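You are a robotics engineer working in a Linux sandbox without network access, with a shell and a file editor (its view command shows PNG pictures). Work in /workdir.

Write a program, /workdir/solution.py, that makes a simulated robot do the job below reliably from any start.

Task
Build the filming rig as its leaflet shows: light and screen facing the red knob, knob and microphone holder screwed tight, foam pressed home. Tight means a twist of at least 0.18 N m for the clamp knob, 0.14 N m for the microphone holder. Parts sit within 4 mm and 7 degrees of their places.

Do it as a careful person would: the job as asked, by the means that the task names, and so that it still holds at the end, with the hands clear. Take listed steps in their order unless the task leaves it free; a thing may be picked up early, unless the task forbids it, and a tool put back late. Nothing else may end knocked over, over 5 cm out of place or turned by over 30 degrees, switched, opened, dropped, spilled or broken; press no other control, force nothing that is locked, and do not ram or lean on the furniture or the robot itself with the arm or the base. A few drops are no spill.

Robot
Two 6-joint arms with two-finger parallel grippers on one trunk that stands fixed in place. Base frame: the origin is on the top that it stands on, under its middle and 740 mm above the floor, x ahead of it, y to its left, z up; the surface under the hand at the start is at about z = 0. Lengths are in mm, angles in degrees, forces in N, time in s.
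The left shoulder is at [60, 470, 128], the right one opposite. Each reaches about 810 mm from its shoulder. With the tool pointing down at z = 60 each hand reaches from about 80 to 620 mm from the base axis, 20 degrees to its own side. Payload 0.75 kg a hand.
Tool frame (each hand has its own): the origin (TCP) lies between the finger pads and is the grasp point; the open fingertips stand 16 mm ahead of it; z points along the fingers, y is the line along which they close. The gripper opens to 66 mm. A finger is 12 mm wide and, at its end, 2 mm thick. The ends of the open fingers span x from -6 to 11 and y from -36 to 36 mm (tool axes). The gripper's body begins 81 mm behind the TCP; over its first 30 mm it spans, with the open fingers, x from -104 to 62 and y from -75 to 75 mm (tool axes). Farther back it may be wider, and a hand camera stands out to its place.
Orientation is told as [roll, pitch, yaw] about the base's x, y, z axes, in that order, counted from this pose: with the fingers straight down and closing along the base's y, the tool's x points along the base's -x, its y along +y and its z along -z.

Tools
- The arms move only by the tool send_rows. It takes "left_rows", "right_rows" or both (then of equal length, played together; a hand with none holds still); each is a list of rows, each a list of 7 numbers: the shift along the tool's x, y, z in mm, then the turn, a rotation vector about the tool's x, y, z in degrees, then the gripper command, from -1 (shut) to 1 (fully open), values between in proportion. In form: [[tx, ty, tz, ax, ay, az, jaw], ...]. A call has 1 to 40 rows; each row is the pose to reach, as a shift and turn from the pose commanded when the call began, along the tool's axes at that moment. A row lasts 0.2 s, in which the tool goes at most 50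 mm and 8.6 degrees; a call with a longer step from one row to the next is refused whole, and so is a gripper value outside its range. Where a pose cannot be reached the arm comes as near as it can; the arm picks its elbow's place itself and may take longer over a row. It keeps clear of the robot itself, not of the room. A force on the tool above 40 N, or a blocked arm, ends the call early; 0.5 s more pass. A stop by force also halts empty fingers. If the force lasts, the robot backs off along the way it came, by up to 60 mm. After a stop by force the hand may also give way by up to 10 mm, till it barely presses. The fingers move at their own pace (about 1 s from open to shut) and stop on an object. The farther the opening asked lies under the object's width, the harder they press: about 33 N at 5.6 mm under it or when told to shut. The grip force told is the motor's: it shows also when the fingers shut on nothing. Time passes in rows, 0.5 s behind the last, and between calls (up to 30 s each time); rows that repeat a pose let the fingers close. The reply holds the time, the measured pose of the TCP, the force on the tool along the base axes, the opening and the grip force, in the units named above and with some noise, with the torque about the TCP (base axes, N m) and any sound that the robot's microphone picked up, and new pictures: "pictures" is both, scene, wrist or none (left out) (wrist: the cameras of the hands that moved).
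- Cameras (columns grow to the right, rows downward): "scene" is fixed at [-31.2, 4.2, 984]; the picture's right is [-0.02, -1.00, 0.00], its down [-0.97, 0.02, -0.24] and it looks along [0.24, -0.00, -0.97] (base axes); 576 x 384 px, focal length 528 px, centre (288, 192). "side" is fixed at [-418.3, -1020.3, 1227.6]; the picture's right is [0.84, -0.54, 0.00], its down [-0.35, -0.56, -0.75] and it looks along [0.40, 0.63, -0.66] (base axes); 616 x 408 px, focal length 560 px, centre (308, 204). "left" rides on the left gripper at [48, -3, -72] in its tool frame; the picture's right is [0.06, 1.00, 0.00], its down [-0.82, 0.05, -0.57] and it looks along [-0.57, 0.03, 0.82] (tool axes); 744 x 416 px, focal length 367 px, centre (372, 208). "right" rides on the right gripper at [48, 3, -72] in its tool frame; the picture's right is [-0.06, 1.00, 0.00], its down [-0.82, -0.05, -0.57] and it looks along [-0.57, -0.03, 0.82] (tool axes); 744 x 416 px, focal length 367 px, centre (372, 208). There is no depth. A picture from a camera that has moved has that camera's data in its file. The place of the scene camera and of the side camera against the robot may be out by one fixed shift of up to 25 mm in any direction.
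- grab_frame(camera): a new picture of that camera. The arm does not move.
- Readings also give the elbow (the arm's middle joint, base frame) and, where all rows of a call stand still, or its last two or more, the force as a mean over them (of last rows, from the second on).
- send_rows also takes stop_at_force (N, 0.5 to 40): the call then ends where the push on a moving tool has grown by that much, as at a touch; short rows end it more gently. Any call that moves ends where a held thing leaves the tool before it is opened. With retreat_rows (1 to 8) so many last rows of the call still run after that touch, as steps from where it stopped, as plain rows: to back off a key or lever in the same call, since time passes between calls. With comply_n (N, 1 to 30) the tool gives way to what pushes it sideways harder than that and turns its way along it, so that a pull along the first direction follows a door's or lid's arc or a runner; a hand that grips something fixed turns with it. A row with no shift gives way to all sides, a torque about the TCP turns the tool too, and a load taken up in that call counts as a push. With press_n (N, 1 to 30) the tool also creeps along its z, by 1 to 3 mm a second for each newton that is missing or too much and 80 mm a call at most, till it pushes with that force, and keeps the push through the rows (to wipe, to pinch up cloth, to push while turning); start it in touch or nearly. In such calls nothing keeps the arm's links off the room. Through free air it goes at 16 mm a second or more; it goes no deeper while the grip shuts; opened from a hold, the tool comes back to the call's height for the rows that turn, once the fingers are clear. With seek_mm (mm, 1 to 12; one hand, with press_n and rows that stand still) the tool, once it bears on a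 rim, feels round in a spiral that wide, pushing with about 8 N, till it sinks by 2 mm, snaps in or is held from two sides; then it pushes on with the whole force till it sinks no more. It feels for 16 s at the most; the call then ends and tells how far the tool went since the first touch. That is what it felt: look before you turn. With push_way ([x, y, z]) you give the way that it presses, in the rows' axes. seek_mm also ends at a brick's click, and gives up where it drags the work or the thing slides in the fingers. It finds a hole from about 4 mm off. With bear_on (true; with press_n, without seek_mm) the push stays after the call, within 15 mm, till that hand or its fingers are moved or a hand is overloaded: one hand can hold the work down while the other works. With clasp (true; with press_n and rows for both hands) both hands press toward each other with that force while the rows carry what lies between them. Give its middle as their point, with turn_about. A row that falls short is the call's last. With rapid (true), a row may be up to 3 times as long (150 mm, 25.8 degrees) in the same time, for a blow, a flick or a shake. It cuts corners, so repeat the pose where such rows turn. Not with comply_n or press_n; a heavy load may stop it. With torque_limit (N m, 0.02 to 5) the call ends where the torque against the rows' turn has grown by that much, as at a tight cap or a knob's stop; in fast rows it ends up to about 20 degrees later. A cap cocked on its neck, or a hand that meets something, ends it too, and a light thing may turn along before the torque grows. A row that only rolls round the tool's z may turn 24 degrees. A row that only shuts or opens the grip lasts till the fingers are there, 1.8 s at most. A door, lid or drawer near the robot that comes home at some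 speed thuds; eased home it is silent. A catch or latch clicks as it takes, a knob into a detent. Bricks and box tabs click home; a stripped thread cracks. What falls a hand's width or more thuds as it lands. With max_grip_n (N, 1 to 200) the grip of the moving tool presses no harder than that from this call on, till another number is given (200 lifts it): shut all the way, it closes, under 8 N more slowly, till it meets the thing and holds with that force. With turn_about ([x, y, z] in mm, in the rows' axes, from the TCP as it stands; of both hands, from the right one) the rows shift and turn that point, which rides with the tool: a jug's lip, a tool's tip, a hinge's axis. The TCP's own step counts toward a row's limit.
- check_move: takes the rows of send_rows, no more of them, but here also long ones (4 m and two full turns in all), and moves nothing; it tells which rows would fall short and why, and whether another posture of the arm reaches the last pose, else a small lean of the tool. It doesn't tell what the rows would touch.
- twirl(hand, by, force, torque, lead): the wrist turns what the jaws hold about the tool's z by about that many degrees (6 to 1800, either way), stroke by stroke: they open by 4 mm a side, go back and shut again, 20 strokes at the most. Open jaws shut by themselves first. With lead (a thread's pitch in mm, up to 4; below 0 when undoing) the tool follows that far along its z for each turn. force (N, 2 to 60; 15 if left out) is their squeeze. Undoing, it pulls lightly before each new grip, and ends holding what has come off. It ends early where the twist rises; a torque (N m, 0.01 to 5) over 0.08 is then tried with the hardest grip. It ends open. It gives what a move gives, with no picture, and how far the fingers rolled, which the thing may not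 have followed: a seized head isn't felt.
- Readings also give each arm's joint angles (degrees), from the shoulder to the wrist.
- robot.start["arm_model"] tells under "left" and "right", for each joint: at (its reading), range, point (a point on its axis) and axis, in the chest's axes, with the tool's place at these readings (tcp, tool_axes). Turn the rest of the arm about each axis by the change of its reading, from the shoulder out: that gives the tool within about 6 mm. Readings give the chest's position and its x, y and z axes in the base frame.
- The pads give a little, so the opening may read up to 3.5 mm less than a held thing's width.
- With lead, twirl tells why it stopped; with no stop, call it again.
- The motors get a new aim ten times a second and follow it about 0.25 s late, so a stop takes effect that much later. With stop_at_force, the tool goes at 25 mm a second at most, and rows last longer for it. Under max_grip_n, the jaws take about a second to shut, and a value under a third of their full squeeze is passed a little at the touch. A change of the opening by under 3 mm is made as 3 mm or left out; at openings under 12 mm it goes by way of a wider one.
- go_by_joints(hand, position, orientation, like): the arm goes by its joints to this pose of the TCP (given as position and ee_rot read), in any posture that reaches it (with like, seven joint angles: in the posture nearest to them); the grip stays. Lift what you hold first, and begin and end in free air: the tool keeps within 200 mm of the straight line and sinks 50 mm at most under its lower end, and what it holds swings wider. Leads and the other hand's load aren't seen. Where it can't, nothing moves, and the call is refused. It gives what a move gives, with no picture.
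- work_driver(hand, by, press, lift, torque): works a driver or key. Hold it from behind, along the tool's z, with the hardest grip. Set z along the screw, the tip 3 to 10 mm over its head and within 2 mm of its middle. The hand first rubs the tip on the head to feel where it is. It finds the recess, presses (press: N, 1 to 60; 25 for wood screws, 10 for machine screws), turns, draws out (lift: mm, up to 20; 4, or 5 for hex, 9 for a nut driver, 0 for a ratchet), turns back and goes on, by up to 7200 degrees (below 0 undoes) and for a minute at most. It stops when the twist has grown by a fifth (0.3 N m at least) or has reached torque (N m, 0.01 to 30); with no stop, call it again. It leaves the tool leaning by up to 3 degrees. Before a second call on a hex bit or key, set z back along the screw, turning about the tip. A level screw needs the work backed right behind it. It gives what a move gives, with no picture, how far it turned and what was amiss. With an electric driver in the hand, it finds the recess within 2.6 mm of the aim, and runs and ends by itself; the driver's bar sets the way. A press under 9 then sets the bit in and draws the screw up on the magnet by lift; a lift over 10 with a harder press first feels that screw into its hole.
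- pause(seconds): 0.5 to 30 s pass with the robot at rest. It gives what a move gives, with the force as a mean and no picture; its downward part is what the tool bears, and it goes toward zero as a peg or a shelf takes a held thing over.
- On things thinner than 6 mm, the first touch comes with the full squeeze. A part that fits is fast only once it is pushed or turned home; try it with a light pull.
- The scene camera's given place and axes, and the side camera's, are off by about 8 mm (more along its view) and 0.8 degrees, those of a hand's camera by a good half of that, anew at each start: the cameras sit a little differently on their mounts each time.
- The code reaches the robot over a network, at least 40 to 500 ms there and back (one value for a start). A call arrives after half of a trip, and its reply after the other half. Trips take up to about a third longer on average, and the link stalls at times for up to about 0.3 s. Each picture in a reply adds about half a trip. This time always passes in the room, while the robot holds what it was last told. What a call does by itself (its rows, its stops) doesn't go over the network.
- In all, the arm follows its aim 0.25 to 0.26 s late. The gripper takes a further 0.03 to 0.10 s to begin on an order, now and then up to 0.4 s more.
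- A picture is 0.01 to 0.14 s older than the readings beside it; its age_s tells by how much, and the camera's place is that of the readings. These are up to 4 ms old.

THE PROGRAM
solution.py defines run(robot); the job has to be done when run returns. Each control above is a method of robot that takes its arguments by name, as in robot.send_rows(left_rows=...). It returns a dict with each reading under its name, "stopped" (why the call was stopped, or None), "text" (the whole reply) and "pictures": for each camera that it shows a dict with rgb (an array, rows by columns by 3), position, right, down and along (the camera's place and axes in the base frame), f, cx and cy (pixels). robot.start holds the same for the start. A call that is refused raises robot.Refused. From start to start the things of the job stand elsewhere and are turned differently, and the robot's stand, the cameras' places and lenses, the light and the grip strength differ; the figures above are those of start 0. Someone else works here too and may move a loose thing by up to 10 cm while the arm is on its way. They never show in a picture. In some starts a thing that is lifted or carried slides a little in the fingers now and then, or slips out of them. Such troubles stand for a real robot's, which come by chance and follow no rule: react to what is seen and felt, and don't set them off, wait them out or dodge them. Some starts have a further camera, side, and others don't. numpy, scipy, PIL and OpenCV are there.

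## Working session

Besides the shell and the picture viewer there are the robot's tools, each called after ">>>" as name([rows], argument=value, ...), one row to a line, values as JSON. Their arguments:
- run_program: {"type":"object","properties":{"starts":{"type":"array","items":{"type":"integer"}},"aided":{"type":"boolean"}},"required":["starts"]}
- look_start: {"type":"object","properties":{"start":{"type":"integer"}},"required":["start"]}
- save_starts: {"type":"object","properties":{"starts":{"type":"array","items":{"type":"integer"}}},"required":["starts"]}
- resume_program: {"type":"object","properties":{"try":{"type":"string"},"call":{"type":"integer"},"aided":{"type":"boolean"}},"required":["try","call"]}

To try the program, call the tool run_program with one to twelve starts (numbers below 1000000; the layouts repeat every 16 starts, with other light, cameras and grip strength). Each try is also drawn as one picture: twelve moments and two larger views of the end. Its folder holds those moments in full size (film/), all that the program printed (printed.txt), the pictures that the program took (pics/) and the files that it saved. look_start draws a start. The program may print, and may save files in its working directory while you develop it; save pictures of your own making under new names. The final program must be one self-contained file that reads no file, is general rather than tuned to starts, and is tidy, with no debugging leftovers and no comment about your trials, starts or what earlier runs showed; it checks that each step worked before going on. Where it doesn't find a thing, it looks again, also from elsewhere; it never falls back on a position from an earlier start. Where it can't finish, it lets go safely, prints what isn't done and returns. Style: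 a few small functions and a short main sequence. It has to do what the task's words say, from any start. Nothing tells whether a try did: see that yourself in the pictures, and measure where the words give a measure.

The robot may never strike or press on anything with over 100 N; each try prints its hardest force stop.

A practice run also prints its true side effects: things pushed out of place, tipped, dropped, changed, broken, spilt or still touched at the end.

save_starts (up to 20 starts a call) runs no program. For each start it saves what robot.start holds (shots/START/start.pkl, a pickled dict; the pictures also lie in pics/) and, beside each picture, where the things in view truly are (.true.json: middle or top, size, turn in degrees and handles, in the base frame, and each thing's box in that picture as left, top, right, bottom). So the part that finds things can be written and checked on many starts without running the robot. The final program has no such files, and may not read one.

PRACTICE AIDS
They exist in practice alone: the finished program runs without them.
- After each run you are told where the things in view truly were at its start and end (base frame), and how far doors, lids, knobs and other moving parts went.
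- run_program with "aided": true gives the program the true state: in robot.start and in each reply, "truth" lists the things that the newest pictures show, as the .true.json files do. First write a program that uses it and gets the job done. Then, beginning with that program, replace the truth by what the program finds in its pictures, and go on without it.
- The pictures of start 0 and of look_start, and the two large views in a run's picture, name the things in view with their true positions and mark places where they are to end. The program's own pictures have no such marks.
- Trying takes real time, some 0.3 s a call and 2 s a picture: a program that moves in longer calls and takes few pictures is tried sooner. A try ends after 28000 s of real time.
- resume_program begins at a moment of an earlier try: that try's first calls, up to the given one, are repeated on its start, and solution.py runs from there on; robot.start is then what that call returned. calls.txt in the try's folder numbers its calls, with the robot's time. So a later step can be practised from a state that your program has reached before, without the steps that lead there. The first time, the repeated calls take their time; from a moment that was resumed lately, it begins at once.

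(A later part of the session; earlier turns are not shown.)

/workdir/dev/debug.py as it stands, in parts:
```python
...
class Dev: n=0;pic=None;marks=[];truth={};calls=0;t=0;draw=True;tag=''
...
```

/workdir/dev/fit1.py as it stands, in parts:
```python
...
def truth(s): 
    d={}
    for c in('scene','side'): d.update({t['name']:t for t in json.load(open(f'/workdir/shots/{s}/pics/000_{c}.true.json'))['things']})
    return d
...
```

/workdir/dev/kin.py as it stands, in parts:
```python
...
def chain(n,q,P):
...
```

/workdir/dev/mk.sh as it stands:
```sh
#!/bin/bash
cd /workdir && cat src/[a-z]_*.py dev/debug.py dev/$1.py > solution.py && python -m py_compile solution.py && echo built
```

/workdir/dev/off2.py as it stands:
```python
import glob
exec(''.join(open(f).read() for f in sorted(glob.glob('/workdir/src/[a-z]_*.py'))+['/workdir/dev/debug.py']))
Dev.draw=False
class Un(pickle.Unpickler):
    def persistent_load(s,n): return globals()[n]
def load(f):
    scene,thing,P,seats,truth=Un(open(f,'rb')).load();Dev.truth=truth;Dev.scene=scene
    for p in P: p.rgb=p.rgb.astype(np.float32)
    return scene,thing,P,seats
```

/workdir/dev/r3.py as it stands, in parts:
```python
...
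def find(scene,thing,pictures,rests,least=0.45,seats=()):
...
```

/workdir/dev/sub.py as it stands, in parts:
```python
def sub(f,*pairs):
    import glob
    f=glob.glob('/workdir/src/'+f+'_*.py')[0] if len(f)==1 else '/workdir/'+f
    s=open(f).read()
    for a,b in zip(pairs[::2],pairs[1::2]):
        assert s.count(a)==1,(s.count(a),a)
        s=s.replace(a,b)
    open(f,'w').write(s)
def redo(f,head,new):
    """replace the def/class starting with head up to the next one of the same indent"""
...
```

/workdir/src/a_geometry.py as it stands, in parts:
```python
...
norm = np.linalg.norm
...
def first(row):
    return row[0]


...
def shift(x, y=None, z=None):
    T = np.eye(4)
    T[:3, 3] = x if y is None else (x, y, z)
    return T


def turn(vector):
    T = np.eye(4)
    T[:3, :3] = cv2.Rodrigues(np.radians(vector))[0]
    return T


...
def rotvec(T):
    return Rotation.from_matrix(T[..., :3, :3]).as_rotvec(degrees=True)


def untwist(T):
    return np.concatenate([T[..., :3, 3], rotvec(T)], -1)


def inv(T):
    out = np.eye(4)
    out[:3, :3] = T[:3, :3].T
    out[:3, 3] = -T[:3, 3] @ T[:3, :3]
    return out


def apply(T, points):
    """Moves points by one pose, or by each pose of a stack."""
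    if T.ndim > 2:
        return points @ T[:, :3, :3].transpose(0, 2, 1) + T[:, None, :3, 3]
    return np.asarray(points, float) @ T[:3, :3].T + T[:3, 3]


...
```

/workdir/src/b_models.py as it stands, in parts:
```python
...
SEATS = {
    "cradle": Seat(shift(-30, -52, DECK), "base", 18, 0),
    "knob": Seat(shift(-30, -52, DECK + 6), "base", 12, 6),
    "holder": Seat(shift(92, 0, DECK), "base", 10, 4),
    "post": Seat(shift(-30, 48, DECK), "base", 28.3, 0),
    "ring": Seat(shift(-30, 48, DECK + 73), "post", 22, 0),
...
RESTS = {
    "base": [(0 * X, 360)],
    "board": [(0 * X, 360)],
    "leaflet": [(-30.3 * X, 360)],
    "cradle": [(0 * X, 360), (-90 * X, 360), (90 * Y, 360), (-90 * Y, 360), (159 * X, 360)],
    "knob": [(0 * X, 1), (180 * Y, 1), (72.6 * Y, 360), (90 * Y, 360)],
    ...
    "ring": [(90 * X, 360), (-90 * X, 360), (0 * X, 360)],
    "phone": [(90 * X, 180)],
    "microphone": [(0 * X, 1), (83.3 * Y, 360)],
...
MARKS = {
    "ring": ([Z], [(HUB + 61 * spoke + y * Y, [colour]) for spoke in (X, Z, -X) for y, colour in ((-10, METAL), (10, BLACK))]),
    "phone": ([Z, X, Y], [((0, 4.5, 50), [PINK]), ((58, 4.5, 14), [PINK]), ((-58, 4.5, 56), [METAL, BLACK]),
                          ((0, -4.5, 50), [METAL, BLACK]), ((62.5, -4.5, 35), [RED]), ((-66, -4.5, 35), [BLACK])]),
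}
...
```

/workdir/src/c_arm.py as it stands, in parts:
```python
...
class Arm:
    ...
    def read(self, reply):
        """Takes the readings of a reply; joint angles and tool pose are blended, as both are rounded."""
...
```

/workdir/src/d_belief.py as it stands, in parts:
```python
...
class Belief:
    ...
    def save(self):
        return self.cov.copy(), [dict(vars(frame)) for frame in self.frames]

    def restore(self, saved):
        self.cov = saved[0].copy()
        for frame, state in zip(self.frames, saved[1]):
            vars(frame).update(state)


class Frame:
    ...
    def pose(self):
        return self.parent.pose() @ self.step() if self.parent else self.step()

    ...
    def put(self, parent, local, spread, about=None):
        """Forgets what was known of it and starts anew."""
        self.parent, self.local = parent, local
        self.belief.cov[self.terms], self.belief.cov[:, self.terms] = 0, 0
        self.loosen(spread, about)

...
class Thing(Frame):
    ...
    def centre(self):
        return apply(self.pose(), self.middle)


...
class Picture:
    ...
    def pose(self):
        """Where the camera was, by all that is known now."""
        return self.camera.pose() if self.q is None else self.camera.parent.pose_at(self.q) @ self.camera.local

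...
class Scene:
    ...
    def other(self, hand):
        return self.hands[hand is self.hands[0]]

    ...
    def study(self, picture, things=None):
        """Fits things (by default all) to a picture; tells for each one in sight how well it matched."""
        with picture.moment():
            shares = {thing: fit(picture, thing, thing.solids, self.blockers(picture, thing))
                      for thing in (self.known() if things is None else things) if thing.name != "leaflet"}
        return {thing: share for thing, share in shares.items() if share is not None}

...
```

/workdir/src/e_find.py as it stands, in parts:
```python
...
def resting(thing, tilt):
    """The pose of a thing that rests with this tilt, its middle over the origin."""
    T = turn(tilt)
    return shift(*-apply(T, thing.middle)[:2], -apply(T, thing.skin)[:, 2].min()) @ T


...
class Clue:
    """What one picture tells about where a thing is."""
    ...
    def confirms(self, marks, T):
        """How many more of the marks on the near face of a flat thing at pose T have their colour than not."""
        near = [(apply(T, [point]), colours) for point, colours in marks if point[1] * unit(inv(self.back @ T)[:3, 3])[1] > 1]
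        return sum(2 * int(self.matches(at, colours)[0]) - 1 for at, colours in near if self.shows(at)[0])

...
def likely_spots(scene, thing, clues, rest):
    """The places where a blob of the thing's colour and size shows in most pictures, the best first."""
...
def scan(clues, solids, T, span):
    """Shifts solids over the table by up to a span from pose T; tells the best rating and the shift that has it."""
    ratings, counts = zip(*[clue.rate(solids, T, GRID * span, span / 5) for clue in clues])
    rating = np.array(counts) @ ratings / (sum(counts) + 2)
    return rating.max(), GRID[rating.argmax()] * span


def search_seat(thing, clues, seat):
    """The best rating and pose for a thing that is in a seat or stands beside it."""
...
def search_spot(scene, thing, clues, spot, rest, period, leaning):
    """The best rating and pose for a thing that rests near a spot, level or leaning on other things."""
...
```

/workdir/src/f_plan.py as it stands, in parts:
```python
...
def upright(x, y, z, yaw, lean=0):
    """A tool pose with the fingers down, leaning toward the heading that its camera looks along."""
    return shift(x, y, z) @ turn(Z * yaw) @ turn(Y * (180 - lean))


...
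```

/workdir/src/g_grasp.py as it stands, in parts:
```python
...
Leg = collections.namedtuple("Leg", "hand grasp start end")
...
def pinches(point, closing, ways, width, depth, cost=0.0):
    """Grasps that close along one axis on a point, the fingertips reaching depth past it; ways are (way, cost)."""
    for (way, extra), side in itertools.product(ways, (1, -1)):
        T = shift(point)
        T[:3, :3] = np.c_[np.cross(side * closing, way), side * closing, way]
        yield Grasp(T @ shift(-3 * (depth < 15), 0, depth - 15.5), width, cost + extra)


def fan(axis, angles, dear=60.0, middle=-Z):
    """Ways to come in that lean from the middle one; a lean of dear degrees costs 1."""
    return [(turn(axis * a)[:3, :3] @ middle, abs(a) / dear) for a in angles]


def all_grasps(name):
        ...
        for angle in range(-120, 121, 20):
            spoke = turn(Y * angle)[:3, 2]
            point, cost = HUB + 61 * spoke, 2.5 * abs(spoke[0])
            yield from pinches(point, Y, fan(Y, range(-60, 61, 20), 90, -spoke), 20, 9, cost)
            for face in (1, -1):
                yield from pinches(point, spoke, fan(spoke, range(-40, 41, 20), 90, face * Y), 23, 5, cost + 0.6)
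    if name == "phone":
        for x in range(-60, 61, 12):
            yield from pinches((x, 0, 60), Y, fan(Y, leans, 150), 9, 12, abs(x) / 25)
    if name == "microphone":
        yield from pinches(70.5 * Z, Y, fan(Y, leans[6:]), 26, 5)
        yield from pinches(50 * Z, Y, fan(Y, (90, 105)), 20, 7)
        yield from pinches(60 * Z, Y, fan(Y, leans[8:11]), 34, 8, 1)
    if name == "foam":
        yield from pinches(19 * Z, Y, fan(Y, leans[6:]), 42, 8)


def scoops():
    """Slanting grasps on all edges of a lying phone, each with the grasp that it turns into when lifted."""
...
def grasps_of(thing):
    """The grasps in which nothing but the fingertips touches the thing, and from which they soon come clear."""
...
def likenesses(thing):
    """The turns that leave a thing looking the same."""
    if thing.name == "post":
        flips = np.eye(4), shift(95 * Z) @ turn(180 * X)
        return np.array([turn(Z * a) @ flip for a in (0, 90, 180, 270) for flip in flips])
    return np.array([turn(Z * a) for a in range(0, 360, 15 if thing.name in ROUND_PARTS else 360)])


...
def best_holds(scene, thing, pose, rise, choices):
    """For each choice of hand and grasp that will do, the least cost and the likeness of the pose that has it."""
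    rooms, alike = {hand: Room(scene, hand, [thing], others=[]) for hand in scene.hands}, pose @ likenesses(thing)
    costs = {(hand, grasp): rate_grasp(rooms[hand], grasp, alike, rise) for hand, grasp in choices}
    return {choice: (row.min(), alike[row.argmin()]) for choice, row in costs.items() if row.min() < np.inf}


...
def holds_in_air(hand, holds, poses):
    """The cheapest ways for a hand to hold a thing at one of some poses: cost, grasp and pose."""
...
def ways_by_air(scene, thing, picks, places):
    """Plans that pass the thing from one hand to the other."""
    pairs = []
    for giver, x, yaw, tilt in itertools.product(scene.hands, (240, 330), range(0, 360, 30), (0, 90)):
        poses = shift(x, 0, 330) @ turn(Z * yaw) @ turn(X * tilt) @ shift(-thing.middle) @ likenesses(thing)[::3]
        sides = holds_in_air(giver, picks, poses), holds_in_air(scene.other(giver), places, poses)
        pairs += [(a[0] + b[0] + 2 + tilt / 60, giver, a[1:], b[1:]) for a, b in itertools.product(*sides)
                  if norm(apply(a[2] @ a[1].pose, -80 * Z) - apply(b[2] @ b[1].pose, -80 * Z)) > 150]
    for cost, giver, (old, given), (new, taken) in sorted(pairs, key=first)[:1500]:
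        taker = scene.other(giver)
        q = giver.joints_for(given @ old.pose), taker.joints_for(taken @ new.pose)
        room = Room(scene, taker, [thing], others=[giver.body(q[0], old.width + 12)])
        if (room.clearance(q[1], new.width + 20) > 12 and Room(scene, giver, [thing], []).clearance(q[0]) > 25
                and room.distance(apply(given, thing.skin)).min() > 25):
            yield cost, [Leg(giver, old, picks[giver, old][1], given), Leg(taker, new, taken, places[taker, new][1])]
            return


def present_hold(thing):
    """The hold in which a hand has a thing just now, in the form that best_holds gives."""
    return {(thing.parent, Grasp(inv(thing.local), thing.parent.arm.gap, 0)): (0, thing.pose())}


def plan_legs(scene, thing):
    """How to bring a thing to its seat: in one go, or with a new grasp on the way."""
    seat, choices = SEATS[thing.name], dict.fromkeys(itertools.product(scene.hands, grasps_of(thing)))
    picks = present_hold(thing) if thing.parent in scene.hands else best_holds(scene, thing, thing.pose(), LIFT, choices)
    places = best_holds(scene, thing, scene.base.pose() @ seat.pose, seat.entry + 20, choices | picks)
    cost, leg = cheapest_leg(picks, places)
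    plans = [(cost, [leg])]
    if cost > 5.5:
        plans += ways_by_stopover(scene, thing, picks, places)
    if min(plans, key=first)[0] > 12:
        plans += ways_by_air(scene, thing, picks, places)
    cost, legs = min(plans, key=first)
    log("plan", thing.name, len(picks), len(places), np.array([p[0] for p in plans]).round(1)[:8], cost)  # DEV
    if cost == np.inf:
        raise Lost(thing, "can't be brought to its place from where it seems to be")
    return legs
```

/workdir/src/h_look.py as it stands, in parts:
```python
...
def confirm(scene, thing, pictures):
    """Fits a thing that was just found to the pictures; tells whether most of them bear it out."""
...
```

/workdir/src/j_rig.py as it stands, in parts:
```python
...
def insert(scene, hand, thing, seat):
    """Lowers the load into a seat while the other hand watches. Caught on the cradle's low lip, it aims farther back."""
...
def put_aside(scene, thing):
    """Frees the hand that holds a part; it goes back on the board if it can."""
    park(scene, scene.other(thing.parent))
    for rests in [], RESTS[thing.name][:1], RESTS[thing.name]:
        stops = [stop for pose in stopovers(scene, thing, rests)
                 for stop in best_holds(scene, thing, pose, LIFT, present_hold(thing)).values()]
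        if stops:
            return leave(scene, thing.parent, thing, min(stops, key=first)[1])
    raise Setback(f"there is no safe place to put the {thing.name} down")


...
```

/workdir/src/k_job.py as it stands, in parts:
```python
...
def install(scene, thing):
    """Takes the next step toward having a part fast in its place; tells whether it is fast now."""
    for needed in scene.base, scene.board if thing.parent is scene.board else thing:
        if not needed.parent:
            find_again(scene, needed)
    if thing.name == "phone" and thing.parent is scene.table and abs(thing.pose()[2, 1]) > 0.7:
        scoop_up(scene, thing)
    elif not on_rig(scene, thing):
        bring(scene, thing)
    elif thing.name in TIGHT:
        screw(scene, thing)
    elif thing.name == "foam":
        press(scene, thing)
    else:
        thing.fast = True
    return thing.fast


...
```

View /workdir/runs/044_start121/film.png

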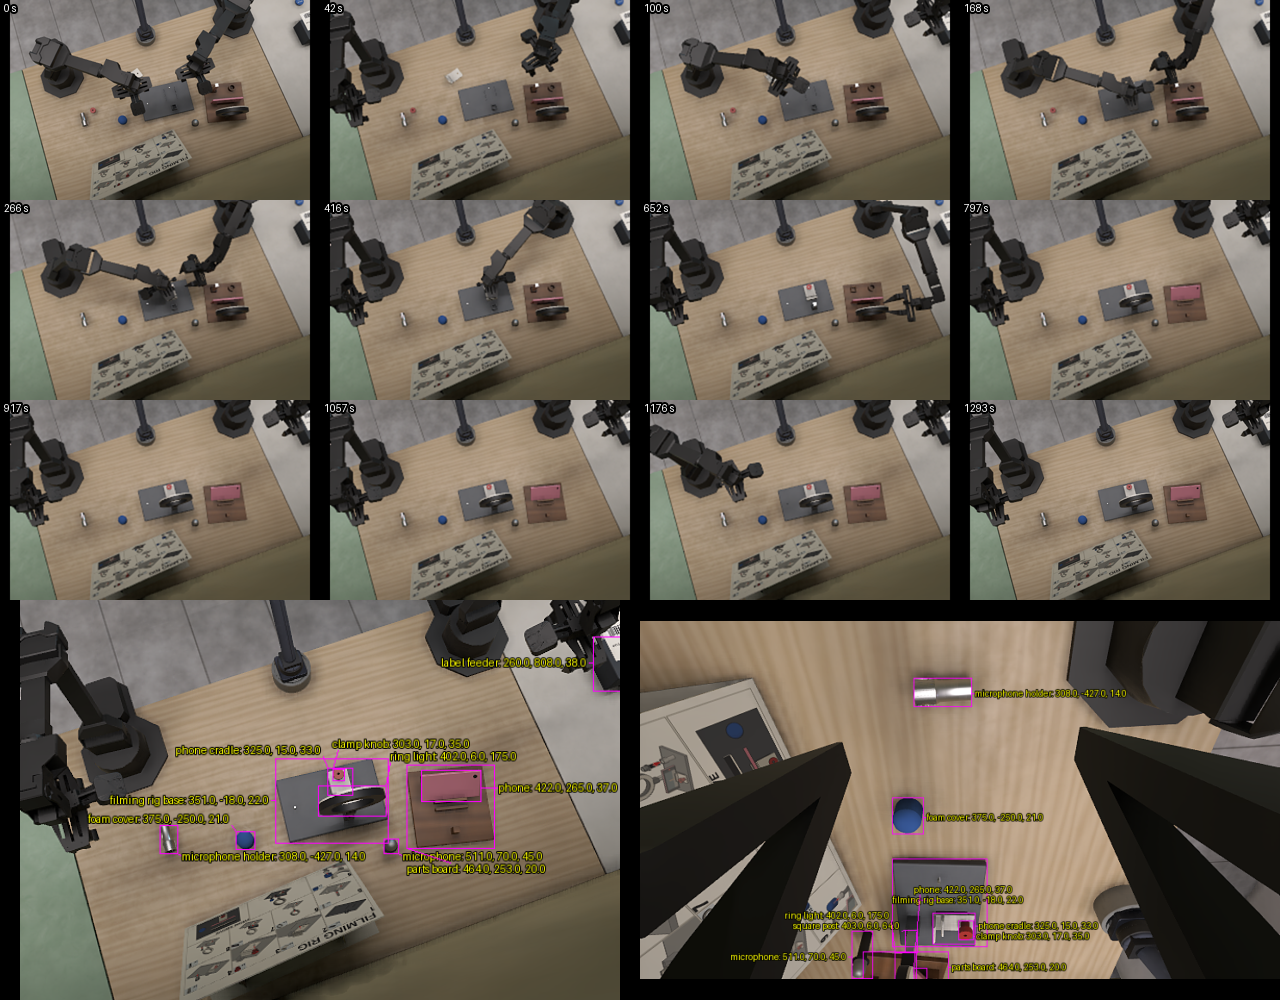

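```bash
cd /workdir && cat dev/sub.py; cp -r src src_bak4; cat > /tmp/t1.py <<'E'
import sys;sys.path.insert(0,'/workdir/dev')
exec(open('/workdir/dev/off2.py').read())
import contextlib,io
rests=[(90*X,180),(60*X,360),(35*X,360)]
for f in sorted(glob.glob('/workdir/runs/04[1-4]*/find_phone*.pkl')):
    try: scene,thing,P,seats=load(f)
    except Exception as e: print(f,e);continue
    t=time.time()
    with contextlib.redirect_stdout(io.StringIO()) as o:
        ok=find(scene,thing,P,rests,0.45,seats); c=ok and confirm(scene,thing,P)
    print(f[14:],len(P),round(time.time()-t),ok,c,thing.centre() if ok else None,np.degrees(np.arccos(thing.pose()[2,2])).round() if ok else None,Dev.truth['phone']['centre'],Dev.truth['phone']['tilt'],[l for l in o.getvalue().split('\n') if 'find phone' in l or 'marks' in l])
E
python /tmp/t1.py 2>&1 | cut -c1-300
```

```text
def sub(f,*pairs):
    import glob
    f=glob.glob('/workdir/src/'+f+'_*.py')[0] if len(f)==1 else '/workdir/'+f
    s=open(f).read()
    for a,b in zip(pairs[::2],pairs[1::2]):
        assert s.count(a)==1,(s.count(a),a)
        s=s.replace(a,b)
    open(f,'w').write(s)
def redo(f,head,new):
    """replace the def/class starting with head up to the next one of the same indent"""
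    import glob,re
    f=glob.glob('/workdir/src/'+f+'_*.py')[0] if len(f)==1 else '/workdir/'+f
    L=open(f).read().split('\n');I=[i for i,l in enumerate(L) if l.lstrip().startswith(head)];assert len(I)==1,(head,I)
    i=I[0];ind=len(L[i])-len(L[i].lstrip());j=i+1
    while j<len(L) and (not L[j].strip() or len(L[j])-len(L[j].lstrip())>ind or L[j].strip() in('}',']',')')): j+=1
    while not L[j-1].strip(): j-=1
    L[i:j]=new.strip('\n').split('\n') if new else []
    open(f,'w').write('\n'.join(L))
041_start101/find_phone_439.pkl 8 9 True True [543.94 -35.42  32.13] 151.0 [397.0, 188.0, 40.0] 90 ['[0 0s] find phone 0.76 [526.4  -33.12   0.  ] [27.24 27.7  87.86]', '[0 0s]   marks [-6, -4, -3, -1]']
042_start124/find_phone_307.pkl 2 7 True True [453.67 248.77  47.01] 1.0 [448.0, 241.0, 47.0] 0 ['[0 0s] find phone 0.65 [453.44 248.67  12.  ] [  -0.    -0.  -105.1]', '[0 0s]   marks [0, 0, 0, 0]']
044_start101/find_phone_335.pkl 7 7 True True [545.68 -34.78  33.44] 150.0 [449.0, 215.0, 47.0] 0 ['[0 0s] find phone 0.71 [527.32 -34.44   0.  ] [27.41 27.41 86.94]', '[0 0s]   marks [-5, -3, -3, 1]']
044_start121/find_phone_318.pkl 6 14 True True [357.96  74.67  17.88] 92.0 [422.0, 265.0, 37.0] 52 ['[0 0s] find phone 0.48 [362.57 108.18  20.5 ] [89.91 -4.71 -4.71]', '[0 0s]   marks [-4, -3, -4, -2]']
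044_start121/find_phone_341.pkl 8 17 True True [422.92 268.03  18.03] 86.0 [422.0, 265.0, 37.0] 52 ['[0 0s] find phone 0.53 [389.12 280.43  16.5 ] [75.73 58.11 58.11]', '[0 0s]   marks [0, -10, -3, 5]']
044_start121/find_phone_359.pkl 6 15 True True [-76.17 284.98  17.64] 120.0 [422.0, 265.0, 37.0] 52 ['[0 0s] find phone 0.49 [-45.83 284.39   0.  ] [ 47.02 -46.23 -80.08]', '[0 0s]   marks [-2, -1, 0, 0]']
044_start121/find_phone_383.pkl 8 16 True True [427.95 266.4   36.11] 52.0 [422.0, 265.0, 37.0] 52 ['[0 0s] find phone 0.55 [457.68 258.48  12.  ] [ 42.03 -53.84 -93.25]', '[0 0s]   marks [4, -6, -7, -2]']
044_start121/find_phone_401.pkl 6 16 True True [427.06 266.69  36.42] 52.0 [422.0, 265.0, 37.0] 52 ['[0 0s] find phone 0.5 [457.28 260.15  12.  ] [ 41.68 -54.32 -94.09]', '[0 0s]   marks [10, -12, -15, -5]']
044_start121/find_phone_419.pkl 6 14 True True [426.94 266.5   36.44] 52.0 [422.0, 265.0, 37.0] 52 ['[0 0s] find phone 0.52 [456.36 259.55  12.  ] [ 41.68 -54.32 -94.09]', '[0 0s]   marks [11, -15, -15, -5]']
044_start121/find_phone_449.pkl 18 20 True True [ 550.7  -296.76   10.61] 89.0 [422.0, 265.0, 37.0] 52 ['[0 0s] find phone 0.53 [ 516.35 -293.85   11.11] [68.13 66.61 57.24]', '[0 0s]   marks [0, 0, 0, 0]']
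044_start121/find_phone_468.pkl 6 17 True True [366.18  72.08  22.31] 90.0 [422.0, 265.0, 37.0] 52 ['[0 0s] find phone 0.56 [370.4  106.45  20.5 ] [89.88 -5.47 -5.47]', '[0 0s]   marks [-2, -5, -6, 0]']
044_start124/find_phone_354.pkl 7 20 True True [369.96 619.12  28.51] 145.0 [472.0, 215.0, 38.0] 77 ['[0 0s] find phone 0.54 [369.1  599.02   0.  ] [  0.45  53.85 170.8 ]', '[0 0s]   marks [-5, 0, 1, 0]']
044_start27/find_phone_384.pkl 7 7 True True [422.35 223.44  47.25] 0.0 [423.0, 223.0, 47.0] 0 ['[0 0s] find phone 0.68 [422.88 224.34  12.  ] [  -0.     -0.   -122.95]', '[0 0s]   marks [-1, -5, -5, -9]']
```

```bash
cd /workdir && cat > /tmp/t2.py <<'E'
import sys;sys.path.insert(0,'/workdir/dev')
exec(open('/workdir/dev/off2.py').read())
import contextlib,io
from multiprocessing import Pool
rests=[(90*X,180),(55*X,360)]
def one(f):
    scene,thing,P,seats=load(f)
    out=[f[14:]+' %d %s %s'%(len(P),Dev.truth['phone']['centre'],Dev.truth['phone']['tilt'])]
    with contextlib.redirect_stdout(io.StringIO()) as o:
        thing.parent=None
        clues=[Clue(scene,p,thing) for p in P]
        found=[search_seat(thing,clues,s) for s in seats]
        for leaning,(tilt,period) in [(False,rests[0]),(True,rests[0]),(False,rests[1])]:
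            rest=resting(thing,tilt)
            for spot in likely_spots(scene,thing,clues,rest): found.append(search_spot(scene,thing,clues,spot,rest,period,leaning))
        S=thing.belief.save()
        for r,pose in sorted(found,key=first)[::-1][:5]:
            thing.belief.restore(S)
            thing.put(scene.table, pose, (3, 3, 2, 4, 4, 3), shift(apply(pose, thing.middle)))
            sh=[s for p in P for s in scene.study(p,[thing]).values()]
            r2=scan(clues,thing.solids,thing.pose(),1)[0]
            axes, marks = MARKS[thing.name]
            flips = [shift(thing.middle) @ turn(180 * axis) @ shift(-thing.middle) for axis in (0 * X, *axes)]
            m=max(sum(clue.confirms(marks, thing.pose() @ flip) for clue in clues) for flip in flips)
            out.append('   r %.2f r2 %.2f mean %.2f med %.2f n %d marks %d err %.0f'%(r,r2,np.mean(sh or [0]),np.median(sh or [0]),len(sh),m,norm(thing.centre()-Dev.truth['phone']['centre'])))
    return '\n'.join(out)
with Pool(6) as p:
    for o in p.imap(one,sorted(glob.glob('/workdir/runs/04[1-4]*/find_phone*.pkl'))): print(o)
E
nproc; python /tmp/t2.py 2>&1 | cut -c1-300
```

```text
2
041_start101/find_phone_439.pkl 8 [397.0, 188.0, 40.0] 90
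   r 0.76 r2 0.72 mean 0.97 med 0.98 n 8 marks 19 err 3
   r 0.55 r2 0.60 mean 0.89 med 0.92 n 3 marks 0 err 526
   r 0.45 r2 0.40 mean 0.70 med 0.70 n 2 marks 1 err 538
   r 0.44 r2 0.41 mean 0.79 med 0.79 n 2 marks 1 err 532
   r 0.44 r2 0.42 mean 0.69 med 0.74 n 6 marks -1 err 223
042_start124/find_phone_307.pkl 2 [448.0, 241.0, 47.0] 0
   r 0.65 r2 0.66 mean 1.00 med 1.00 n 1 marks 0 err 10
   r 0.42 r2 0.40 mean 0.77 med 0.77 n 1 marks -1 err 645
   r 0.42 r2 0.39 mean 0.78 med 0.78 n 1 marks -1 err 644
   r 0.40 r2 0.39 mean 0.77 med 0.77 n 1 marks 2 err 900
   r 0.37 r2 0.36 mean 0.61 med 0.61 n 1 marks 2 err 900
044_start101/find_phone_335.pkl 7 [449.0, 215.0, 47.0] 0
   r 0.69 r2 0.75 mean 0.98 med 0.99 n 7 marks 10 err 4
   r 0.54 r2 0.54 mean 0.00 med 0.00 n 0 marks 0 err 411
   r 0.51 r2 0.53 mean 0.75 med 0.75 n 2 marks -2 err 375
   r 0.41 r2 0.41 mean 0.00 med 0.00 n 0 marks 0 err 505
   r 0.37 r2 0.33 mean 0.61 med 0.61 n 2 marks -2 err 365
044_start121/find_phone_318.pkl 6 [422.0, 265.0, 37.0] 52
   r 0.62 r2 0.81 mean 0.99 med 1.00 n 5 marks 11 err 5
   r 0.48 r2 0.48 mean 0.69 med 0.62 n 5 marks -2 err 202
   r 0.47 r2 0.47 mean 0.71 med 0.71 n 1 marks 0 err 502
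   r 0.46 r2 0.42 mean 0.53 med 0.51 n 5 marks 6 err 19
   r 0.44 r2 0.42 mean 0.66 med 0.53 n 5 marks -1 err 198
044_start121/find_phone_341.pkl 8 [422.0, 265.0, 37.0] 52
   r 0.67 r2 0.81 mean 0.99 med 1.00 n 7 marks 7 err 6
   r 0.53 r2 0.46 mean 0.64 med 0.70 n 5 marks 5 err 19
   r 0.36 r2 0.46 mean 0.55 med 0.59 n 7 marks -5 err 205
   r 0.36 r2 0.36 mean 0.57 med 0.55 n 7 marks 1 err 10
   r 0.27 r2 0.27 mean 0.41 med 0.26 n 7 marks -8 err 204
044_start121/find_phone_359.pkl 6 [422.0, 265.0, 37.0] 52
   r 0.67 r2 0.82 mean 0.99 med 1.00 n 5 marks 13 err 5
   r 0.49 r2 0.49 mean 0.73 med 0.73 n 1 marks 0 err 503
   r 0.48 r2 0.48 mean 0.64 med 0.57 n 5 marks -2 err 201
   r 0.43 r2 0.42 mean 0.65 med 0.60 n 5 marks -2 err 197
   r 0.43 r2 0.44 mean 0.54 med 0.56 n 5 marks 5 err 16
044_start121/find_phone_383.pkl 8 [422.0, 265.0, 37.0] 52
   r 0.64 r2 0.76 mean 1.00 med 1.00 n 5 marks 4 err 7
   r 0.49 r2 0.44 mean 0.66 med 0.68 n 4 marks 4 err 21
   r 0.47 r2 0.47 mean 0.83 med 0.83 n 1 marks 0 err 496
   r 0.41 r2 0.39 mean 0.62 med 0.62 n 6 marks 2 err 13
   r 0.38 r2 0.31 mean 0.42 med 0.40 n 7 marks 0 err 316
044_start121/find_phone_401.pkl 6 [422.0, 265.0, 37.0] 52
   r 0.60 r2 0.82 mean 0.99 med 1.00 n 5 marks 10 err 6
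   r 0.48 r2 0.47 mean 0.56 med 0.54 n 5 marks 7 err 24
   r 0.46 r2 0.46 mean 0.81 med 0.81 n 1 marks 0 err 496
   r 0.40 r2 0.34 mean 0.66 med 0.71 n 4 marks -2 err 200
   r 0.36 r2 0.34 mean 0.58 med 0.62 n 4 marks -2 err 197
044_start121/find_phone_419.pkl 6 [422.0, 265.0, 37.0] 52
   r 0.67 r2 0.80 mean 0.99 med 0.99 n 5 marks 11 err 6
   r 0.47 r2 0.50 mean 0.58 med 0.56 n 5 marks 7 err 18
   r 0.46 r2 0.46 mean 0.81 med 0.81 n 1 marks 0 err 497
   r 0.45 r2 0.54 mean 0.73 med 0.72 n 4 marks -1 err 202
   r 0.41 r2 0.39 mean 0.62 med 0.65 n 4 marks 0 err 197
044_start121/find_phone_449.pkl 18 [422.0, 265.0, 37.0] 52
   r 0.67 r2 0.71 mean 0.92 med 0.98 n 12 marks 15 err 8
   r 0.44 r2 0.46 mean 0.53 med 0.54 n 12 marks 12 err 18
   r 0.42 r2 0.40 mean 0.61 med 0.65 n 15 marks -7 err 202
   r 0.36 r2 0.37 mean 0.55 med 0.53 n 11 marks -4 err 350
   r 0.35 r2 0.29 mean 0.43 med 0.55 n 15 marks -8 err 198
044_start121/find_phone_468.pkl 6 [422.0, 265.0, 37.0] 52
   r 0.67 r2 0.81 mean 0.98 med 0.99 n 5 marks 11 err 6
   r 0.56 r2 0.51 mean 0.73 med 0.72 n 5 marks 0 err 201
   r 0.56 r2 0.51 mean 0.74 med 0.75 n 5 marks 0 err 201
   r 0.47 r2 0.46 mean 0.81 med 0.81 n 1 marks 0 err 496
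   r 0.46 r2 0.50 mean 0.70 med 0.70 n 1 marks 0 err 341
044_start124/find_phone_354.pkl 7 [472.0, 215.0, 38.0] 77
   r 0.53 r2 0.64 mean 0.91 med 0.93 n 6 marks 6 err 4
   r 0.53 r2 0.62 mean 0.80 med 0.83 n 6 marks -4 err 5
   r 0.51 r2 0.51 mean 0.71 med 0.67 n 6 marks -4 err 6
   r 0.49 r2 0.75 mean 0.99 med 0.99 n 6 marks 4 err 4
   r 0.47 r2 0.51 mean 0.86 med 0.86 n 2 marks -2 err 391
044_start27/find_phone_384.pkl 7 [423.0, 223.0, 47.0] 0
   r 0.68 r2 0.54 mean 0.72 med 0.67 n 6 marks -3 err 5
   r 0.49 r2 0.44 mean 0.80 med 0.77 n 5 marks -2 err 271
   r 0.48 r2 0.46 mean 0.65 med 0.65 n 2 marks 0 err 394
   r 0.45 r2 0.43 mean 0.71 med 0.76 n 5 marks -1 err 262
   r 0.34 r2 0.33 mean 0.00 med 0.00 n 0 marks 0 err 952
```

```bash
cd /workdir && python - <<'E'
import sys;sys.path.insert(0,'dev')
from sub import *
sub('b','"phone": [(90 * X, 180)],','"phone": [(90 * X, 180), (55 * X, 360)],')
sub('k','abs(thing.pose()[2, 1]) > 0.7','thing.pose()[2, 2] < 0.9')
E
cat > /tmp/t3.py <<'E'
import sys;sys.path.insert(0,'/workdir/dev')
exec(open('/workdir/dev/off2.py').read())
scene,thing,P,seats=load('/workdir/runs/044_start124/find_phone_354.pkl')
G=scoops()
flat=list(dict.fromkeys(G.values()))
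hand=scene.hands[0]
seat, choices = SEATS[thing.name], dict.fromkeys(itertools.product(scene.hands, grasps_of(thing)))
g=min(G,key=lambda g:norm(untwist(g.pose)-[-67.7,-3,59,-23.51,87.75,23.51]));g=G[g]
thing.put(hand,inv(g.pose),np.zeros(6))
places = best_holds(scene, thing, scene.base.pose() @ seat.pose, seat.entry + 20, choices)
for (h,gr),(c,_) in places.items(): print(h.name,untwist(gr.pose),c)
print(untwist(g.pose))
for g in [g]+flat[::5]:
    thing.put(hand,inv(g.pose),np.zeros(6));t=time.time()
    picks=present_hold(thing)
    print(untwist(g.pose),[w[0] for w in ways_by_air(scene,thing,picks,places)],round(time.time()-t))
E
python /tmp/t3.py
```

```text
left [  40.6     0.     60.35   -0.   -135.     -0.  ] 5.997677048820986
left [  52.6     0.     60.35   -0.   -135.     -0.  ] 4.337327129832853
left [ 48.35   0.    64.6  166.3    0.   -68.88] 4.915680608695027
left [  64.35    0.     61.53   -0.   -150.     -0.  ] 4.68213137341414
left [ 59.15   0.    64.53 173.87   0.   -46.59] 9.691398335774267
left [  64.6     0.     60.35   -0.   -135.     -0.  ] 3.209557586710306
left [ 60.35   0.    64.6  166.3    0.   -68.88] 3.939422451490334
left [  64.53    0.     59.15   -0.   -120.     -0.  ] 2.5974627121674563
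left [ 61.53   0.    64.35 155.88   0.   -90.  ] 2.801977167055026
left [  62.6     0.     63.8   142.8     0.   -109.58] 2.641798110183266
left [  63.5     0.     63.    127.28    0.   -127.28] 5.073870770159393
[-68.5   0.   59.    0.   90.    0. ]
[-68.5   0.   59.    0.   90.    0. ] [] 0
[-53.    0.   66.5   0.  180.    0. ] [] 0
[-61.85   0.    64.13 173.87   0.    46.59] [] 0
[-55.35   0.     2.87   0.   -30.     0.  ] [] 0
[-27.35   0.    67.13 173.87   0.   -46.59] [] 0
[-33.85   0.     5.87   0.    30.     0.  ] [] 0
[ -3.    0.   66.5 180.    0.    0. ] [] 0
[-3.   0.   3.5  0.   0.   0. ] [] 0
[   5.85    0.      5.87   46.59   -0.   -173.87] [] 0
[ 27.35   0.    67.13   0.   150.     0.  ] [] 0
[ 27.35   0.     2.87  46.59   0.   173.87] [] 0
[  61.85    0.     64.13   -0.   -150.     -0.  ] [] 0
[ 59.    0.    3.5   0.    0.  180. ] [] 0
[ 68.5   0.   11.   -0.  -90.   -0. ] [] 0
[ 66.13   0.    19.85 155.88   0.   -90.  ] [] 0
[-69.13   0.    13.35   0.    60.     0.  ] [] 0
[  69.13    0.     34.35   90.     -0.   -155.88] [] 0
[-66.13   0.    40.85   0.   120.     0.  ] [] 0
[  68.5     0.     59.    127.28    0.   -127.28] [] 0
[-68.5   0.   59.    0.   90.    0. ] [] 0
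[-66.13   0.    50.15  90.     0.   155.88] [] 0
```

```bash
cd /workdir && cat >> /tmp/t3.py <<'E'
E
sed -i '/^for g in \[g\]/,$d' /tmp/t3.py && cat >> /tmp/t3.py <<'E'
picks=present_hold(thing)
pairs=[]
for giver, x, yaw, tilt in itertools.product(scene.hands[:1], (240, 330), range(0, 360, 30), (0, 90)):
    poses = shift(x, 0, 330) @ turn(Z * yaw) @ turn(X * tilt) @ shift(-thing.middle) @ likenesses(thing)[::3]
    sides = holds_in_air(giver, picks, poses), holds_in_air(scene.other(giver), places, poses)
    print(x,yaw,tilt,len(sides[0]),len(sides[1]),end=' | ')
E
python /tmp/t3.py | tail -1
```

```text
240 0 0 1 0 | 240 0 90 1 0 | 240 30 0 0 0 | 240 30 90 0 0 | 240 60 0 0 0 | 240 60 90 0 0 | 240 90 0 0 0 | 240 90 90 0 0 | 240 120 0 0 0 | 240 120 90 0 0 | 240 150 0 0 0 | 240 150 90 0 0 | 240 180 0 0 0 | 240 180 90 0 0 | 240 210 0 0 0 | 240 210 90 0 0 | 240 240 0 1 0 | 240 240 90 1 0 | 240 270 0 1 0 | 240 270 90 1 0 | 240 300 0 1 0 | 240 300 90 1 0 | 240 330 0 1 0 | 240 330 90 1 0 | 330 0 0 1 0 | 330 0 90 1 0 | 330 30 0 0 0 | 330 30 90 0 0 | 330 60 0 0 0 | 330 60 90 0 0 | 330 90 0 0 0 | 330 90 90 0 0 | 330 120 0 0 0 | 330 120 90 0 0 | 330 150 0 0 0 | 330 150 90 0 0 | 330 180 0 0 0 | 330 180 90 0 0 | 330 210 0 0 0 | 330 210 90 0 0 | 330 240 0 1 0 | 330 240 90 0 0 | 330 270 0 1 0 | 330 270 90 1 0 | 330 300 0 0 0 | 330 300 90 0 0 | 330 330 0 1 0 | 330 330 90 1 0 | 
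```

```bash
cd /workdir && python - <<'E'
import sys;sys.path.insert(0,'dev')
from sub import *
sub('g','''            yield cost, [Leg(giver, old, picks[giver, old][1], given), Leg(taker, new, taken, places[taker, new][1])]
            return
''','''            yield cost, [Leg(giver, old, picks[giver, old][1], given), Leg(taker, new, taken, places[taker, new][1])]


def ways_to_and_fro(scene, thing, picks, places):
    """Plans that pass the thing to the other hand and back."""
    any_hold = dict.fromkeys(itertools.product(scene.hands, grasps_of(thing)), (0, None))
    for cost, (out, held) in itertools.islice(ways_by_air(scene, thing, picks, any_hold), 12):
        picked = {(held.hand, held.grasp): (0, held.start)}
        for more, legs in itertools.islice(ways_by_air(scene, thing, picked, places), 1):
            yield cost + more, [out, *legs]
''','''    """Plans that pass the thing from one hand to the other."""''','''    """Plans that pass the thing from one hand to the other, the cheapest first."""''',
'''        plans += ways_by_air(scene, thing, picks, places)
''','''        in_air = ways_by_air(scene, thing, picks, places), ways_to_and_fro(scene, thing, picks, places)
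        plans += itertools.islice(itertools.chain(*in_air), 1)
''')
sub('j','''    for rests in [], RESTS[thing.name][:1], RESTS[thing.name]:
''','''    as_held = rotvec(upright(0, 0, 0, 0) @ turn(X * 45) @ thing.local), 360
    for rests in [], RESTS[thing.name][:1], RESTS[thing.name], [as_held]:
''')
E
sed -i '/^picks=present_hold/,$d' /tmp/t3.py && cat >> /tmp/t3.py <<'E'
for g in [g]+flat[::5]:
    thing.put(hand,inv(g.pose),np.zeros(6));t=time.time()
    picks=present_hold(thing)
    print(untwist(g.pose),[(w[0],untwist(w[1][1].grasp.pose)) for w in itertools.islice(ways_to_and_fro(scene,thing,picks,places),1)],round(time.time()-t))
E
python /tmp/t3.py | tail -21
```

```text
[-68.5   0.   59.    0.   90.    0. ] [] 0
[-53.    0.   66.5   0.  180.    0. ] [] 0
[-61.85   0.    64.13 173.87   0.    46.59] [] 0
[-55.35   0.     2.87   0.   -30.     0.  ] [(np.float64(10.626743196893415), array([-36.35,   0.  ,  64.6 ,   0.  , 135.  ,   0.  ]))] 0
[-27.35   0.    67.13 173.87   0.   -46.59] [(np.float64(12.534251762183565), array([-51.5,   0. ,  63. ,   0. ,  90. ,   0. ]))] 0
[-33.85   0.     5.87   0.    30.     0.  ] [(np.float64(12.013161138075352), array([-40.35,   0.  ,  61.53, 173.87,   0.  ,  46.59]))] 0
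[ -3.    0.   66.5 180.    0.    0. ] [(np.float64(12.957207720644899), array([-51.5,   0. ,  63. ,   0. ,  90. ,   0. ]))] 0
[-3.   0.   3.5  0.   0.   0. ] [(np.float64(11.709208384930323), array([-36.35,   0.  ,  64.6 ,   0.  , 135.  ,   0.  ]))] 0
[   5.85    0.      5.87   46.59   -0.   -173.87] [(np.float64(13.533923159890463), array([-33. ,   0. ,  63.5,   0. , 180. ,   0. ]))] 0
[ 27.35   0.    67.13   0.   150.     0.  ] [] 0
[ 27.35   0.     2.87  46.59   0.   173.87] [(np.float64(11.872224372234594), array([-40.35,   0.  ,  61.53, 173.87,   0.  ,  46.59]))] 0
[  61.85    0.     64.13   -0.   -150.     -0.  ] [(np.float64(10.37651682574208), array([-36.35,   0.  ,  64.6 ,   0.  , 135.  ,   0.  ]))] 0
[ 59.    0.    3.5   0.    0.  180. ] [(np.float64(13.52900577506771), array([-33. ,   0. ,  63.5,   0. , 180. ,   0. ]))] 0
[ 68.5   0.   11.   -0.  -90.   -0. ] [(np.float64(10.226726212823747), array([-36.35,   0.  ,  64.6 ,   0.  , 135.  ,   0.  ]))] 0
[ 66.13   0.    19.85 155.88   0.   -90.  ] [(np.float64(10.236861899142099), array([-36.35,   0.  ,  64.6 ,   0.  , 135.  ,   0.  ]))] 0
[-69.13   0.    13.35   0.    60.     0.  ] [(np.float64(12.006649359972943), array([-40.35,   0.  ,  61.53, 173.87,   0.  ,  46.59]))] 0
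[  69.13    0.     34.35   90.     -0.   -155.88] [(np.float64(10.315698542328551), array([-36.35,   0.  ,  64.6 ,   0.  , 135.  ,   0.  ]))] 0
[-66.13   0.    40.85   0.   120.     0.  ] [] 0
[  68.5     0.     59.    127.28    0.   -127.28] [(np.float64(10.239694840854462), array([-36.35,   0.  ,  64.6 ,   0.  , 135.  ,   0.  ]))] 0
[-68.5   0.   59.    0.   90.    0. ] [] 0
[-66.13   0.    50.15  90.     0.   155.88] [(np.float64(13.859036053048287), array([-33. ,   0. ,  63.5,   0. , 180. ,   0. ]))] 0
```

```bash
cd /workdir && python - <<'E'
import sys;sys.path.insert(0,'dev')
from sub import *
sub('g','''places[taker, new][1])]

''','''places[taker, new][1])]
            return

''','''other, the cheapest first."""''','''other."""''')
redo('g','def ways_to_and_fro(','''
def ways_to_and_fro(scene, thing, picks, places):
    """Plans that pass the thing to the other hand and back."""
    for grasp, hand in itertools.product(sorted(grasps_of(thing), key=lambda grasp: grasp.cost)[:80], scene.hands):
        between = {(hand, grasp): (0, None)}
        for cost, (out, held) in ways_by_air(scene, thing, picks, between):
            for more, (back, on) in ways_by_air(scene, thing, between, places):
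                yield cost + more, [out, held._replace(end=back.end), on]
''')
E
python /tmp/t3.py | tail -21 | cut -c1-150
```

```text
[-68.5   0.   59.    0.   90.    0. ] [] 6
[-53.    0.   66.5   0.  180.    0. ] [] 4
[-61.85   0.    64.13 173.87   0.    46.59] [] 5
[-55.35   0.     2.87   0.   -30.     0.  ] [(np.float64(14.550325586878454), array([  3. ,   0. ,  63.5,   0. , 180. ,   0. ]))] 0
[-27.35   0.    67.13 173.87   0.   -46.59] [] 4
[-33.85   0.     5.87   0.    30.     0.  ] [(np.float64(14.630908499971127), array([  3. ,   0. ,  63.5,   0. , 180. ,   0. ]))] 0
[ -3.    0.   66.5 180.    0.    0. ] [] 4
[-3.   0.   3.5  0.   0.   0. ] [(np.float64(14.596815459105674), array([  3. ,   0. ,  63.5,   0. , 180. ,   0. ]))] 0
[   5.85    0.      5.87   46.59   -0.   -173.87] [(np.float64(14.403814403793652), array([  3. ,   0. ,  63.5,   0. , 180. ,   0. ]))] 0
[ 27.35   0.    67.13   0.   150.     0.  ] [] 5
[ 27.35   0.     2.87  46.59   0.   173.87] [(np.float64(14.578852292762246), array([  3. ,   0. ,  63.5,   0. , 180. ,   0. ]))] 0
[  61.85    0.     64.13   -0.   -150.     -0.  ] [(np.float64(8.972850141613748), array([ -0.35,   0.  ,  64.6 ,   0.  , 135.  ,   0.  ]))] 1
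[ 59.    0.    3.5   0.    0.  180. ] [(np.float64(14.382983807724084), array([  3. ,   0. ,  63.5,   0. , 180. ,   0. ]))] 0
[ 68.5   0.   11.   -0.  -90.   -0. ] [(np.float64(15.178193578427695), array([  3. ,   0. ,  63.5,   0. , 180. ,   0. ]))] 0
[ 66.13   0.    19.85 155.88   0.   -90.  ] [(np.float64(12.847744923721875), array([  1.99,   0.  ,  64.16,   0.  , 165.  ,   0.  ]))] 0
[-69.13   0.    13.35   0.    60.     0.  ] [(np.float64(14.86249389925046), array([  3. ,   0. ,  63.5,   0. , 180. ,   0. ]))] 0
[  69.13    0.     34.35   90.     -0.   -155.88] [(np.float64(14.402933152155423), array([  3. ,   0. ,  63.5,   0. , 180. ,   0. ]))] 0
[-66.13   0.    40.85   0.   120.     0.  ] [(np.float64(14.626308795635566), array([  3. ,   0. ,  63.5,   0. , 180. ,   0. ]))] 0
[  68.5     0.     59.    127.28    0.   -127.28] [(np.float64(14.672387600616172), array([  3. ,   0. ,  63.5,   0. , 180. ,   0. ]))] 0
[-68.5   0.   59.    0.   90.    0. ] [] 6
[-66.13   0.    50.15  90.     0.   155.88] [(np.float64(14.640449147691434), array([  3. ,   0. ,  63.5,   0. , 180. ,   0. ]))] 0
```

```bash
cd /workdir && python - <<'E'
import sys;sys.path.insert(0,'dev')
from sub import *
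sub('g','''9, 12, abs(x) / 25)
''','''9, 12, abs(x) / 25)
        yield from pinches(10 * Z, Y, fan(Y, leans[3:-3], 150, Z), 9, 12)
''')
E
python /tmp/t3.py | tail -21 | cut -c1-150
```

```text
[-68.5   0.   59.    0.   90.    0. ] [(np.float64(12.373116153165302), array([-3. ,  0. ,  6.5,  0. ,  0. ,  0. ]))] 0
[-53.    0.   66.5   0.  180.    0. ] [(np.float64(11.812358132424851), array([-3. ,  0. ,  6.5,  0. ,  0. ,  0. ]))] 0
[-61.85   0.    64.13 173.87   0.    46.59] [(np.float64(11.576743621871032), array([-3. ,  0. ,  6.5,  0. ,  0. ,  0. ]))] 0
[-55.35   0.     2.87   0.   -30.     0.  ] [(np.float64(14.550325586878454), array([  3. ,   0. ,  63.5,   0. , 180. ,   0. ]))] 0
[-27.35   0.    67.13 173.87   0.   -46.59] [(np.float64(11.773774867499851), array([-3. ,  0. ,  6.5,  0. ,  0. ,  0. ]))] 0
[-33.85   0.     5.87   0.    30.     0.  ] [(np.float64(14.630908499971127), array([  3. ,   0. ,  63.5,   0. , 180. ,   0. ]))] 0
[ -3.    0.   66.5 180.    0.    0. ] [(np.float64(11.59069967745852), array([-3. ,  0. ,  6.5,  0. ,  0. ,  0. ]))] 0
[-3.   0.   3.5  0.   0.   0. ] [(np.float64(14.596815459105674), array([  3. ,   0. ,  63.5,   0. , 180. ,   0. ]))] 0
[   5.85    0.      5.87   46.59   -0.   -173.87] [(np.float64(14.403814403793652), array([  3. ,   0. ,  63.5,   0. , 180. ,   0. ]))] 0
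[ 27.35   0.    67.13   0.   150.     0.  ] [(np.float64(11.666879374966415), array([-3. ,  0. ,  6.5,  0. ,  0. ,  0. ]))] 0
[ 27.35   0.     2.87  46.59   0.   173.87] [(np.float64(14.578852292762246), array([  3. ,   0. ,  63.5,   0. , 180. ,   0. ]))] 0
[  61.85    0.     64.13   -0.   -150.     -0.  ] [(np.float64(11.762131657520323), array([-3. ,  0. ,  6.5,  0. ,  0. ,  0. ]))] 0
[ 59.    0.    3.5   0.    0.  180. ] [(np.float64(14.382983807724084), array([  3. ,   0. ,  63.5,   0. , 180. ,   0. ]))] 0
[ 68.5   0.   11.   -0.  -90.   -0. ] [(np.float64(15.178193578427695), array([  3. ,   0. ,  63.5,   0. , 180. ,   0. ]))] 0
[ 66.13   0.    19.85 155.88   0.   -90.  ] [(np.float64(11.83537172242904), array([-3. ,  0. ,  6.5,  0. ,  0. ,  0. ]))] 0
[-69.13   0.    13.35   0.    60.     0.  ] [(np.float64(14.86249389925046), array([  3. ,   0. ,  63.5,   0. , 180. ,   0. ]))] 0
[  69.13    0.     34.35   90.     -0.   -155.88] [(np.float64(14.402933152155423), array([  3. ,   0. ,  63.5,   0. , 180. ,   0. ]))] 0
[-66.13   0.    40.85   0.   120.     0.  ] [(np.float64(14.626308795635566), array([  3. ,   0. ,  63.5,   0. , 180. ,   0. ]))] 0
[  68.5     0.     59.    127.28    0.   -127.28] [(np.float64(14.672387600616172), array([  3. ,   0. ,  63.5,   0. , 180. ,   0. ]))] 0
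[-68.5   0.   59.    0.   90.    0. ] [(np.float64(12.373116153165302), array([-3. ,  0. ,  6.5,  0. ,  0. ,  0. ]))] 0
[-66.13   0.    50.15  90.     0.   155.88] [(np.float64(14.640449147691434), array([  3. ,   0. ,  63.5,   0. , 180. ,   0. ]))] 0
```

```bash
cd /workdir && dev/mk.sh r3 && grep -h CHECKPOINT runs/044_start121/printed.txt runs/044_start124/printed.txt
```

```text
built
[45 141s] CHECKPOINT cradle
[83 216s] CHECKPOINT knob
[203 549s] CHECKPOINT post
[245 634s] CHECKPOINT ring
[284 716s] CHECKPOINT phone
[300 755s] CHECKPOINT phone
[45 125s] CHECKPOINT cradle
[85 189s] CHECKPOINT knob
[217 503s] CHECKPOINT post
[260 574s] CHECKPOINT ring
[317 691s] CHECKPOINT phone
[332 721s] CHECKPOINT phone
```

>>> resume_program(try="044_start124", call=332, aided=true)

```text
start 124: the program ran to its end; ended at 972 s after 103 calls; force stops 0; side effects: none; picture: runs/045_start124/film.png
truly, at the start (base frame, mm): filming rig base middle [212.0, 21.0, 22.0], turned 79.0 degrees; square post middle [372.0, 209.0, 60.0], turned -105.0 degrees; ring light middle [511.0, 224.0, 104.0], turned -105.0 degrees; phone cradle middle [284.0, -207.0, 17.0], turned 74.0 degrees; phone middle [448.0, 241.0, 47.0], turned -105.0 degrees; microphone middle [402.0, 88.0, 45.0], turned -99.0 degrees; clamp knob middle [170.0, -260.0, 13.0], turned 158.0 degrees; microphone holder middle [386.0, -228.0, 14.0], turned -1.0 degrees; foam cover middle [123.0, -198.0, 21.0], turned -80.0 degrees; leaflet middle [560.0, -131.0, 133.0], turned -86.0 degrees; parts board middle [448.0, 241.0, 20.0], turned -105.0 degrees
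truly, at the end (base frame, mm): filming rig base middle [212.0, 21.0, 22.0], turned 78.0 degrees; square post middle [159.0, 1.0, 64.0], turned -12.0 degrees; ring light middle [159.0, 1.0, 175.0], turned 78.0 degrees; phone cradle middle [234.0, -15.0, 33.0], turned 78.0 degrees; phone middle [206.0, -7.0, 57.0], turned 78.0 degrees; microphone middle [402.0, 88.0, 45.0], turned -99.0 degrees; clamp knob middle [257.0, -19.0, 35.0], turned 49.0 degrees; microphone holder middle [386.0, -228.0, 14.0], turned -1.0 degrees; foam cover middle [123.0, -198.0, 21.0], turned -80.0 degrees; parts board middle [449.0, 240.0, 20.0], turned -104.0 degrees
```

>>> resume_program(try="044_start121", call=300, aided=true)

```text
start 121: the program ran to its end; ended at 990 s after 99 calls; force stops 0; side effects: none; picture: runs/046_start121/film.png
truly, at the start (base frame, mm): filming rig base middle [352.0, -18.0, 22.0], turned -96.0 degrees; square post middle [384.0, 221.0, 60.0], turned -105.0 degrees; ring light middle [523.0, 236.0, 104.0], turned -105.0 degrees; phone cradle middle [180.0, -127.0, 17.0], turned -162.0 degrees; phone middle [460.0, 253.0, 47.0], turned -105.0 degrees; microphone middle [511.0, 70.0, 45.0], turned 65.0 degrees; clamp knob middle [281.0, -371.0, 13.0], turned 63.0 degrees; microphone holder middle [308.0, -427.0, 14.0], turned 179.0 degrees; foam cover middle [375.0, -250.0, 21.0], turned -118.0 degrees; parts board middle [460.0, 253.0, 20.0], turned -105.0 degrees; leaflet middle [608.0, -236.0, 133.0], turned -86.0 degrees
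truly, at the end (base frame, mm): filming rig base middle [351.0, -18.0, 22.0], turned -96.0 degrees; square post middle [403.0, 7.0, 64.0], turned 84.0 degrees; ring light middle [402.0, 6.0, 175.0], turned -96.0 degrees; phone cradle middle [325.0, 15.0, 33.0], turned -96.0 degrees; phone middle [353.0, 11.0, 57.0], turned -96.0 degrees; microphone middle [511.0, 70.0, 45.0], turned 65.0 degrees; clamp knob middle [303.0, 17.0, 35.0], turned -86.0 degrees; microphone holder middle [308.0, -427.0, 14.0], turned 179.0 degrees; foam cover middle [375.0, -250.0, 21.0], turned -118.0 degrees; label feeder middle [260.0, 808.0, 38.0], turned -90.0 degrees; parts board middle [464.0, 253.0, 20.0], turned -104.0 degrees
```

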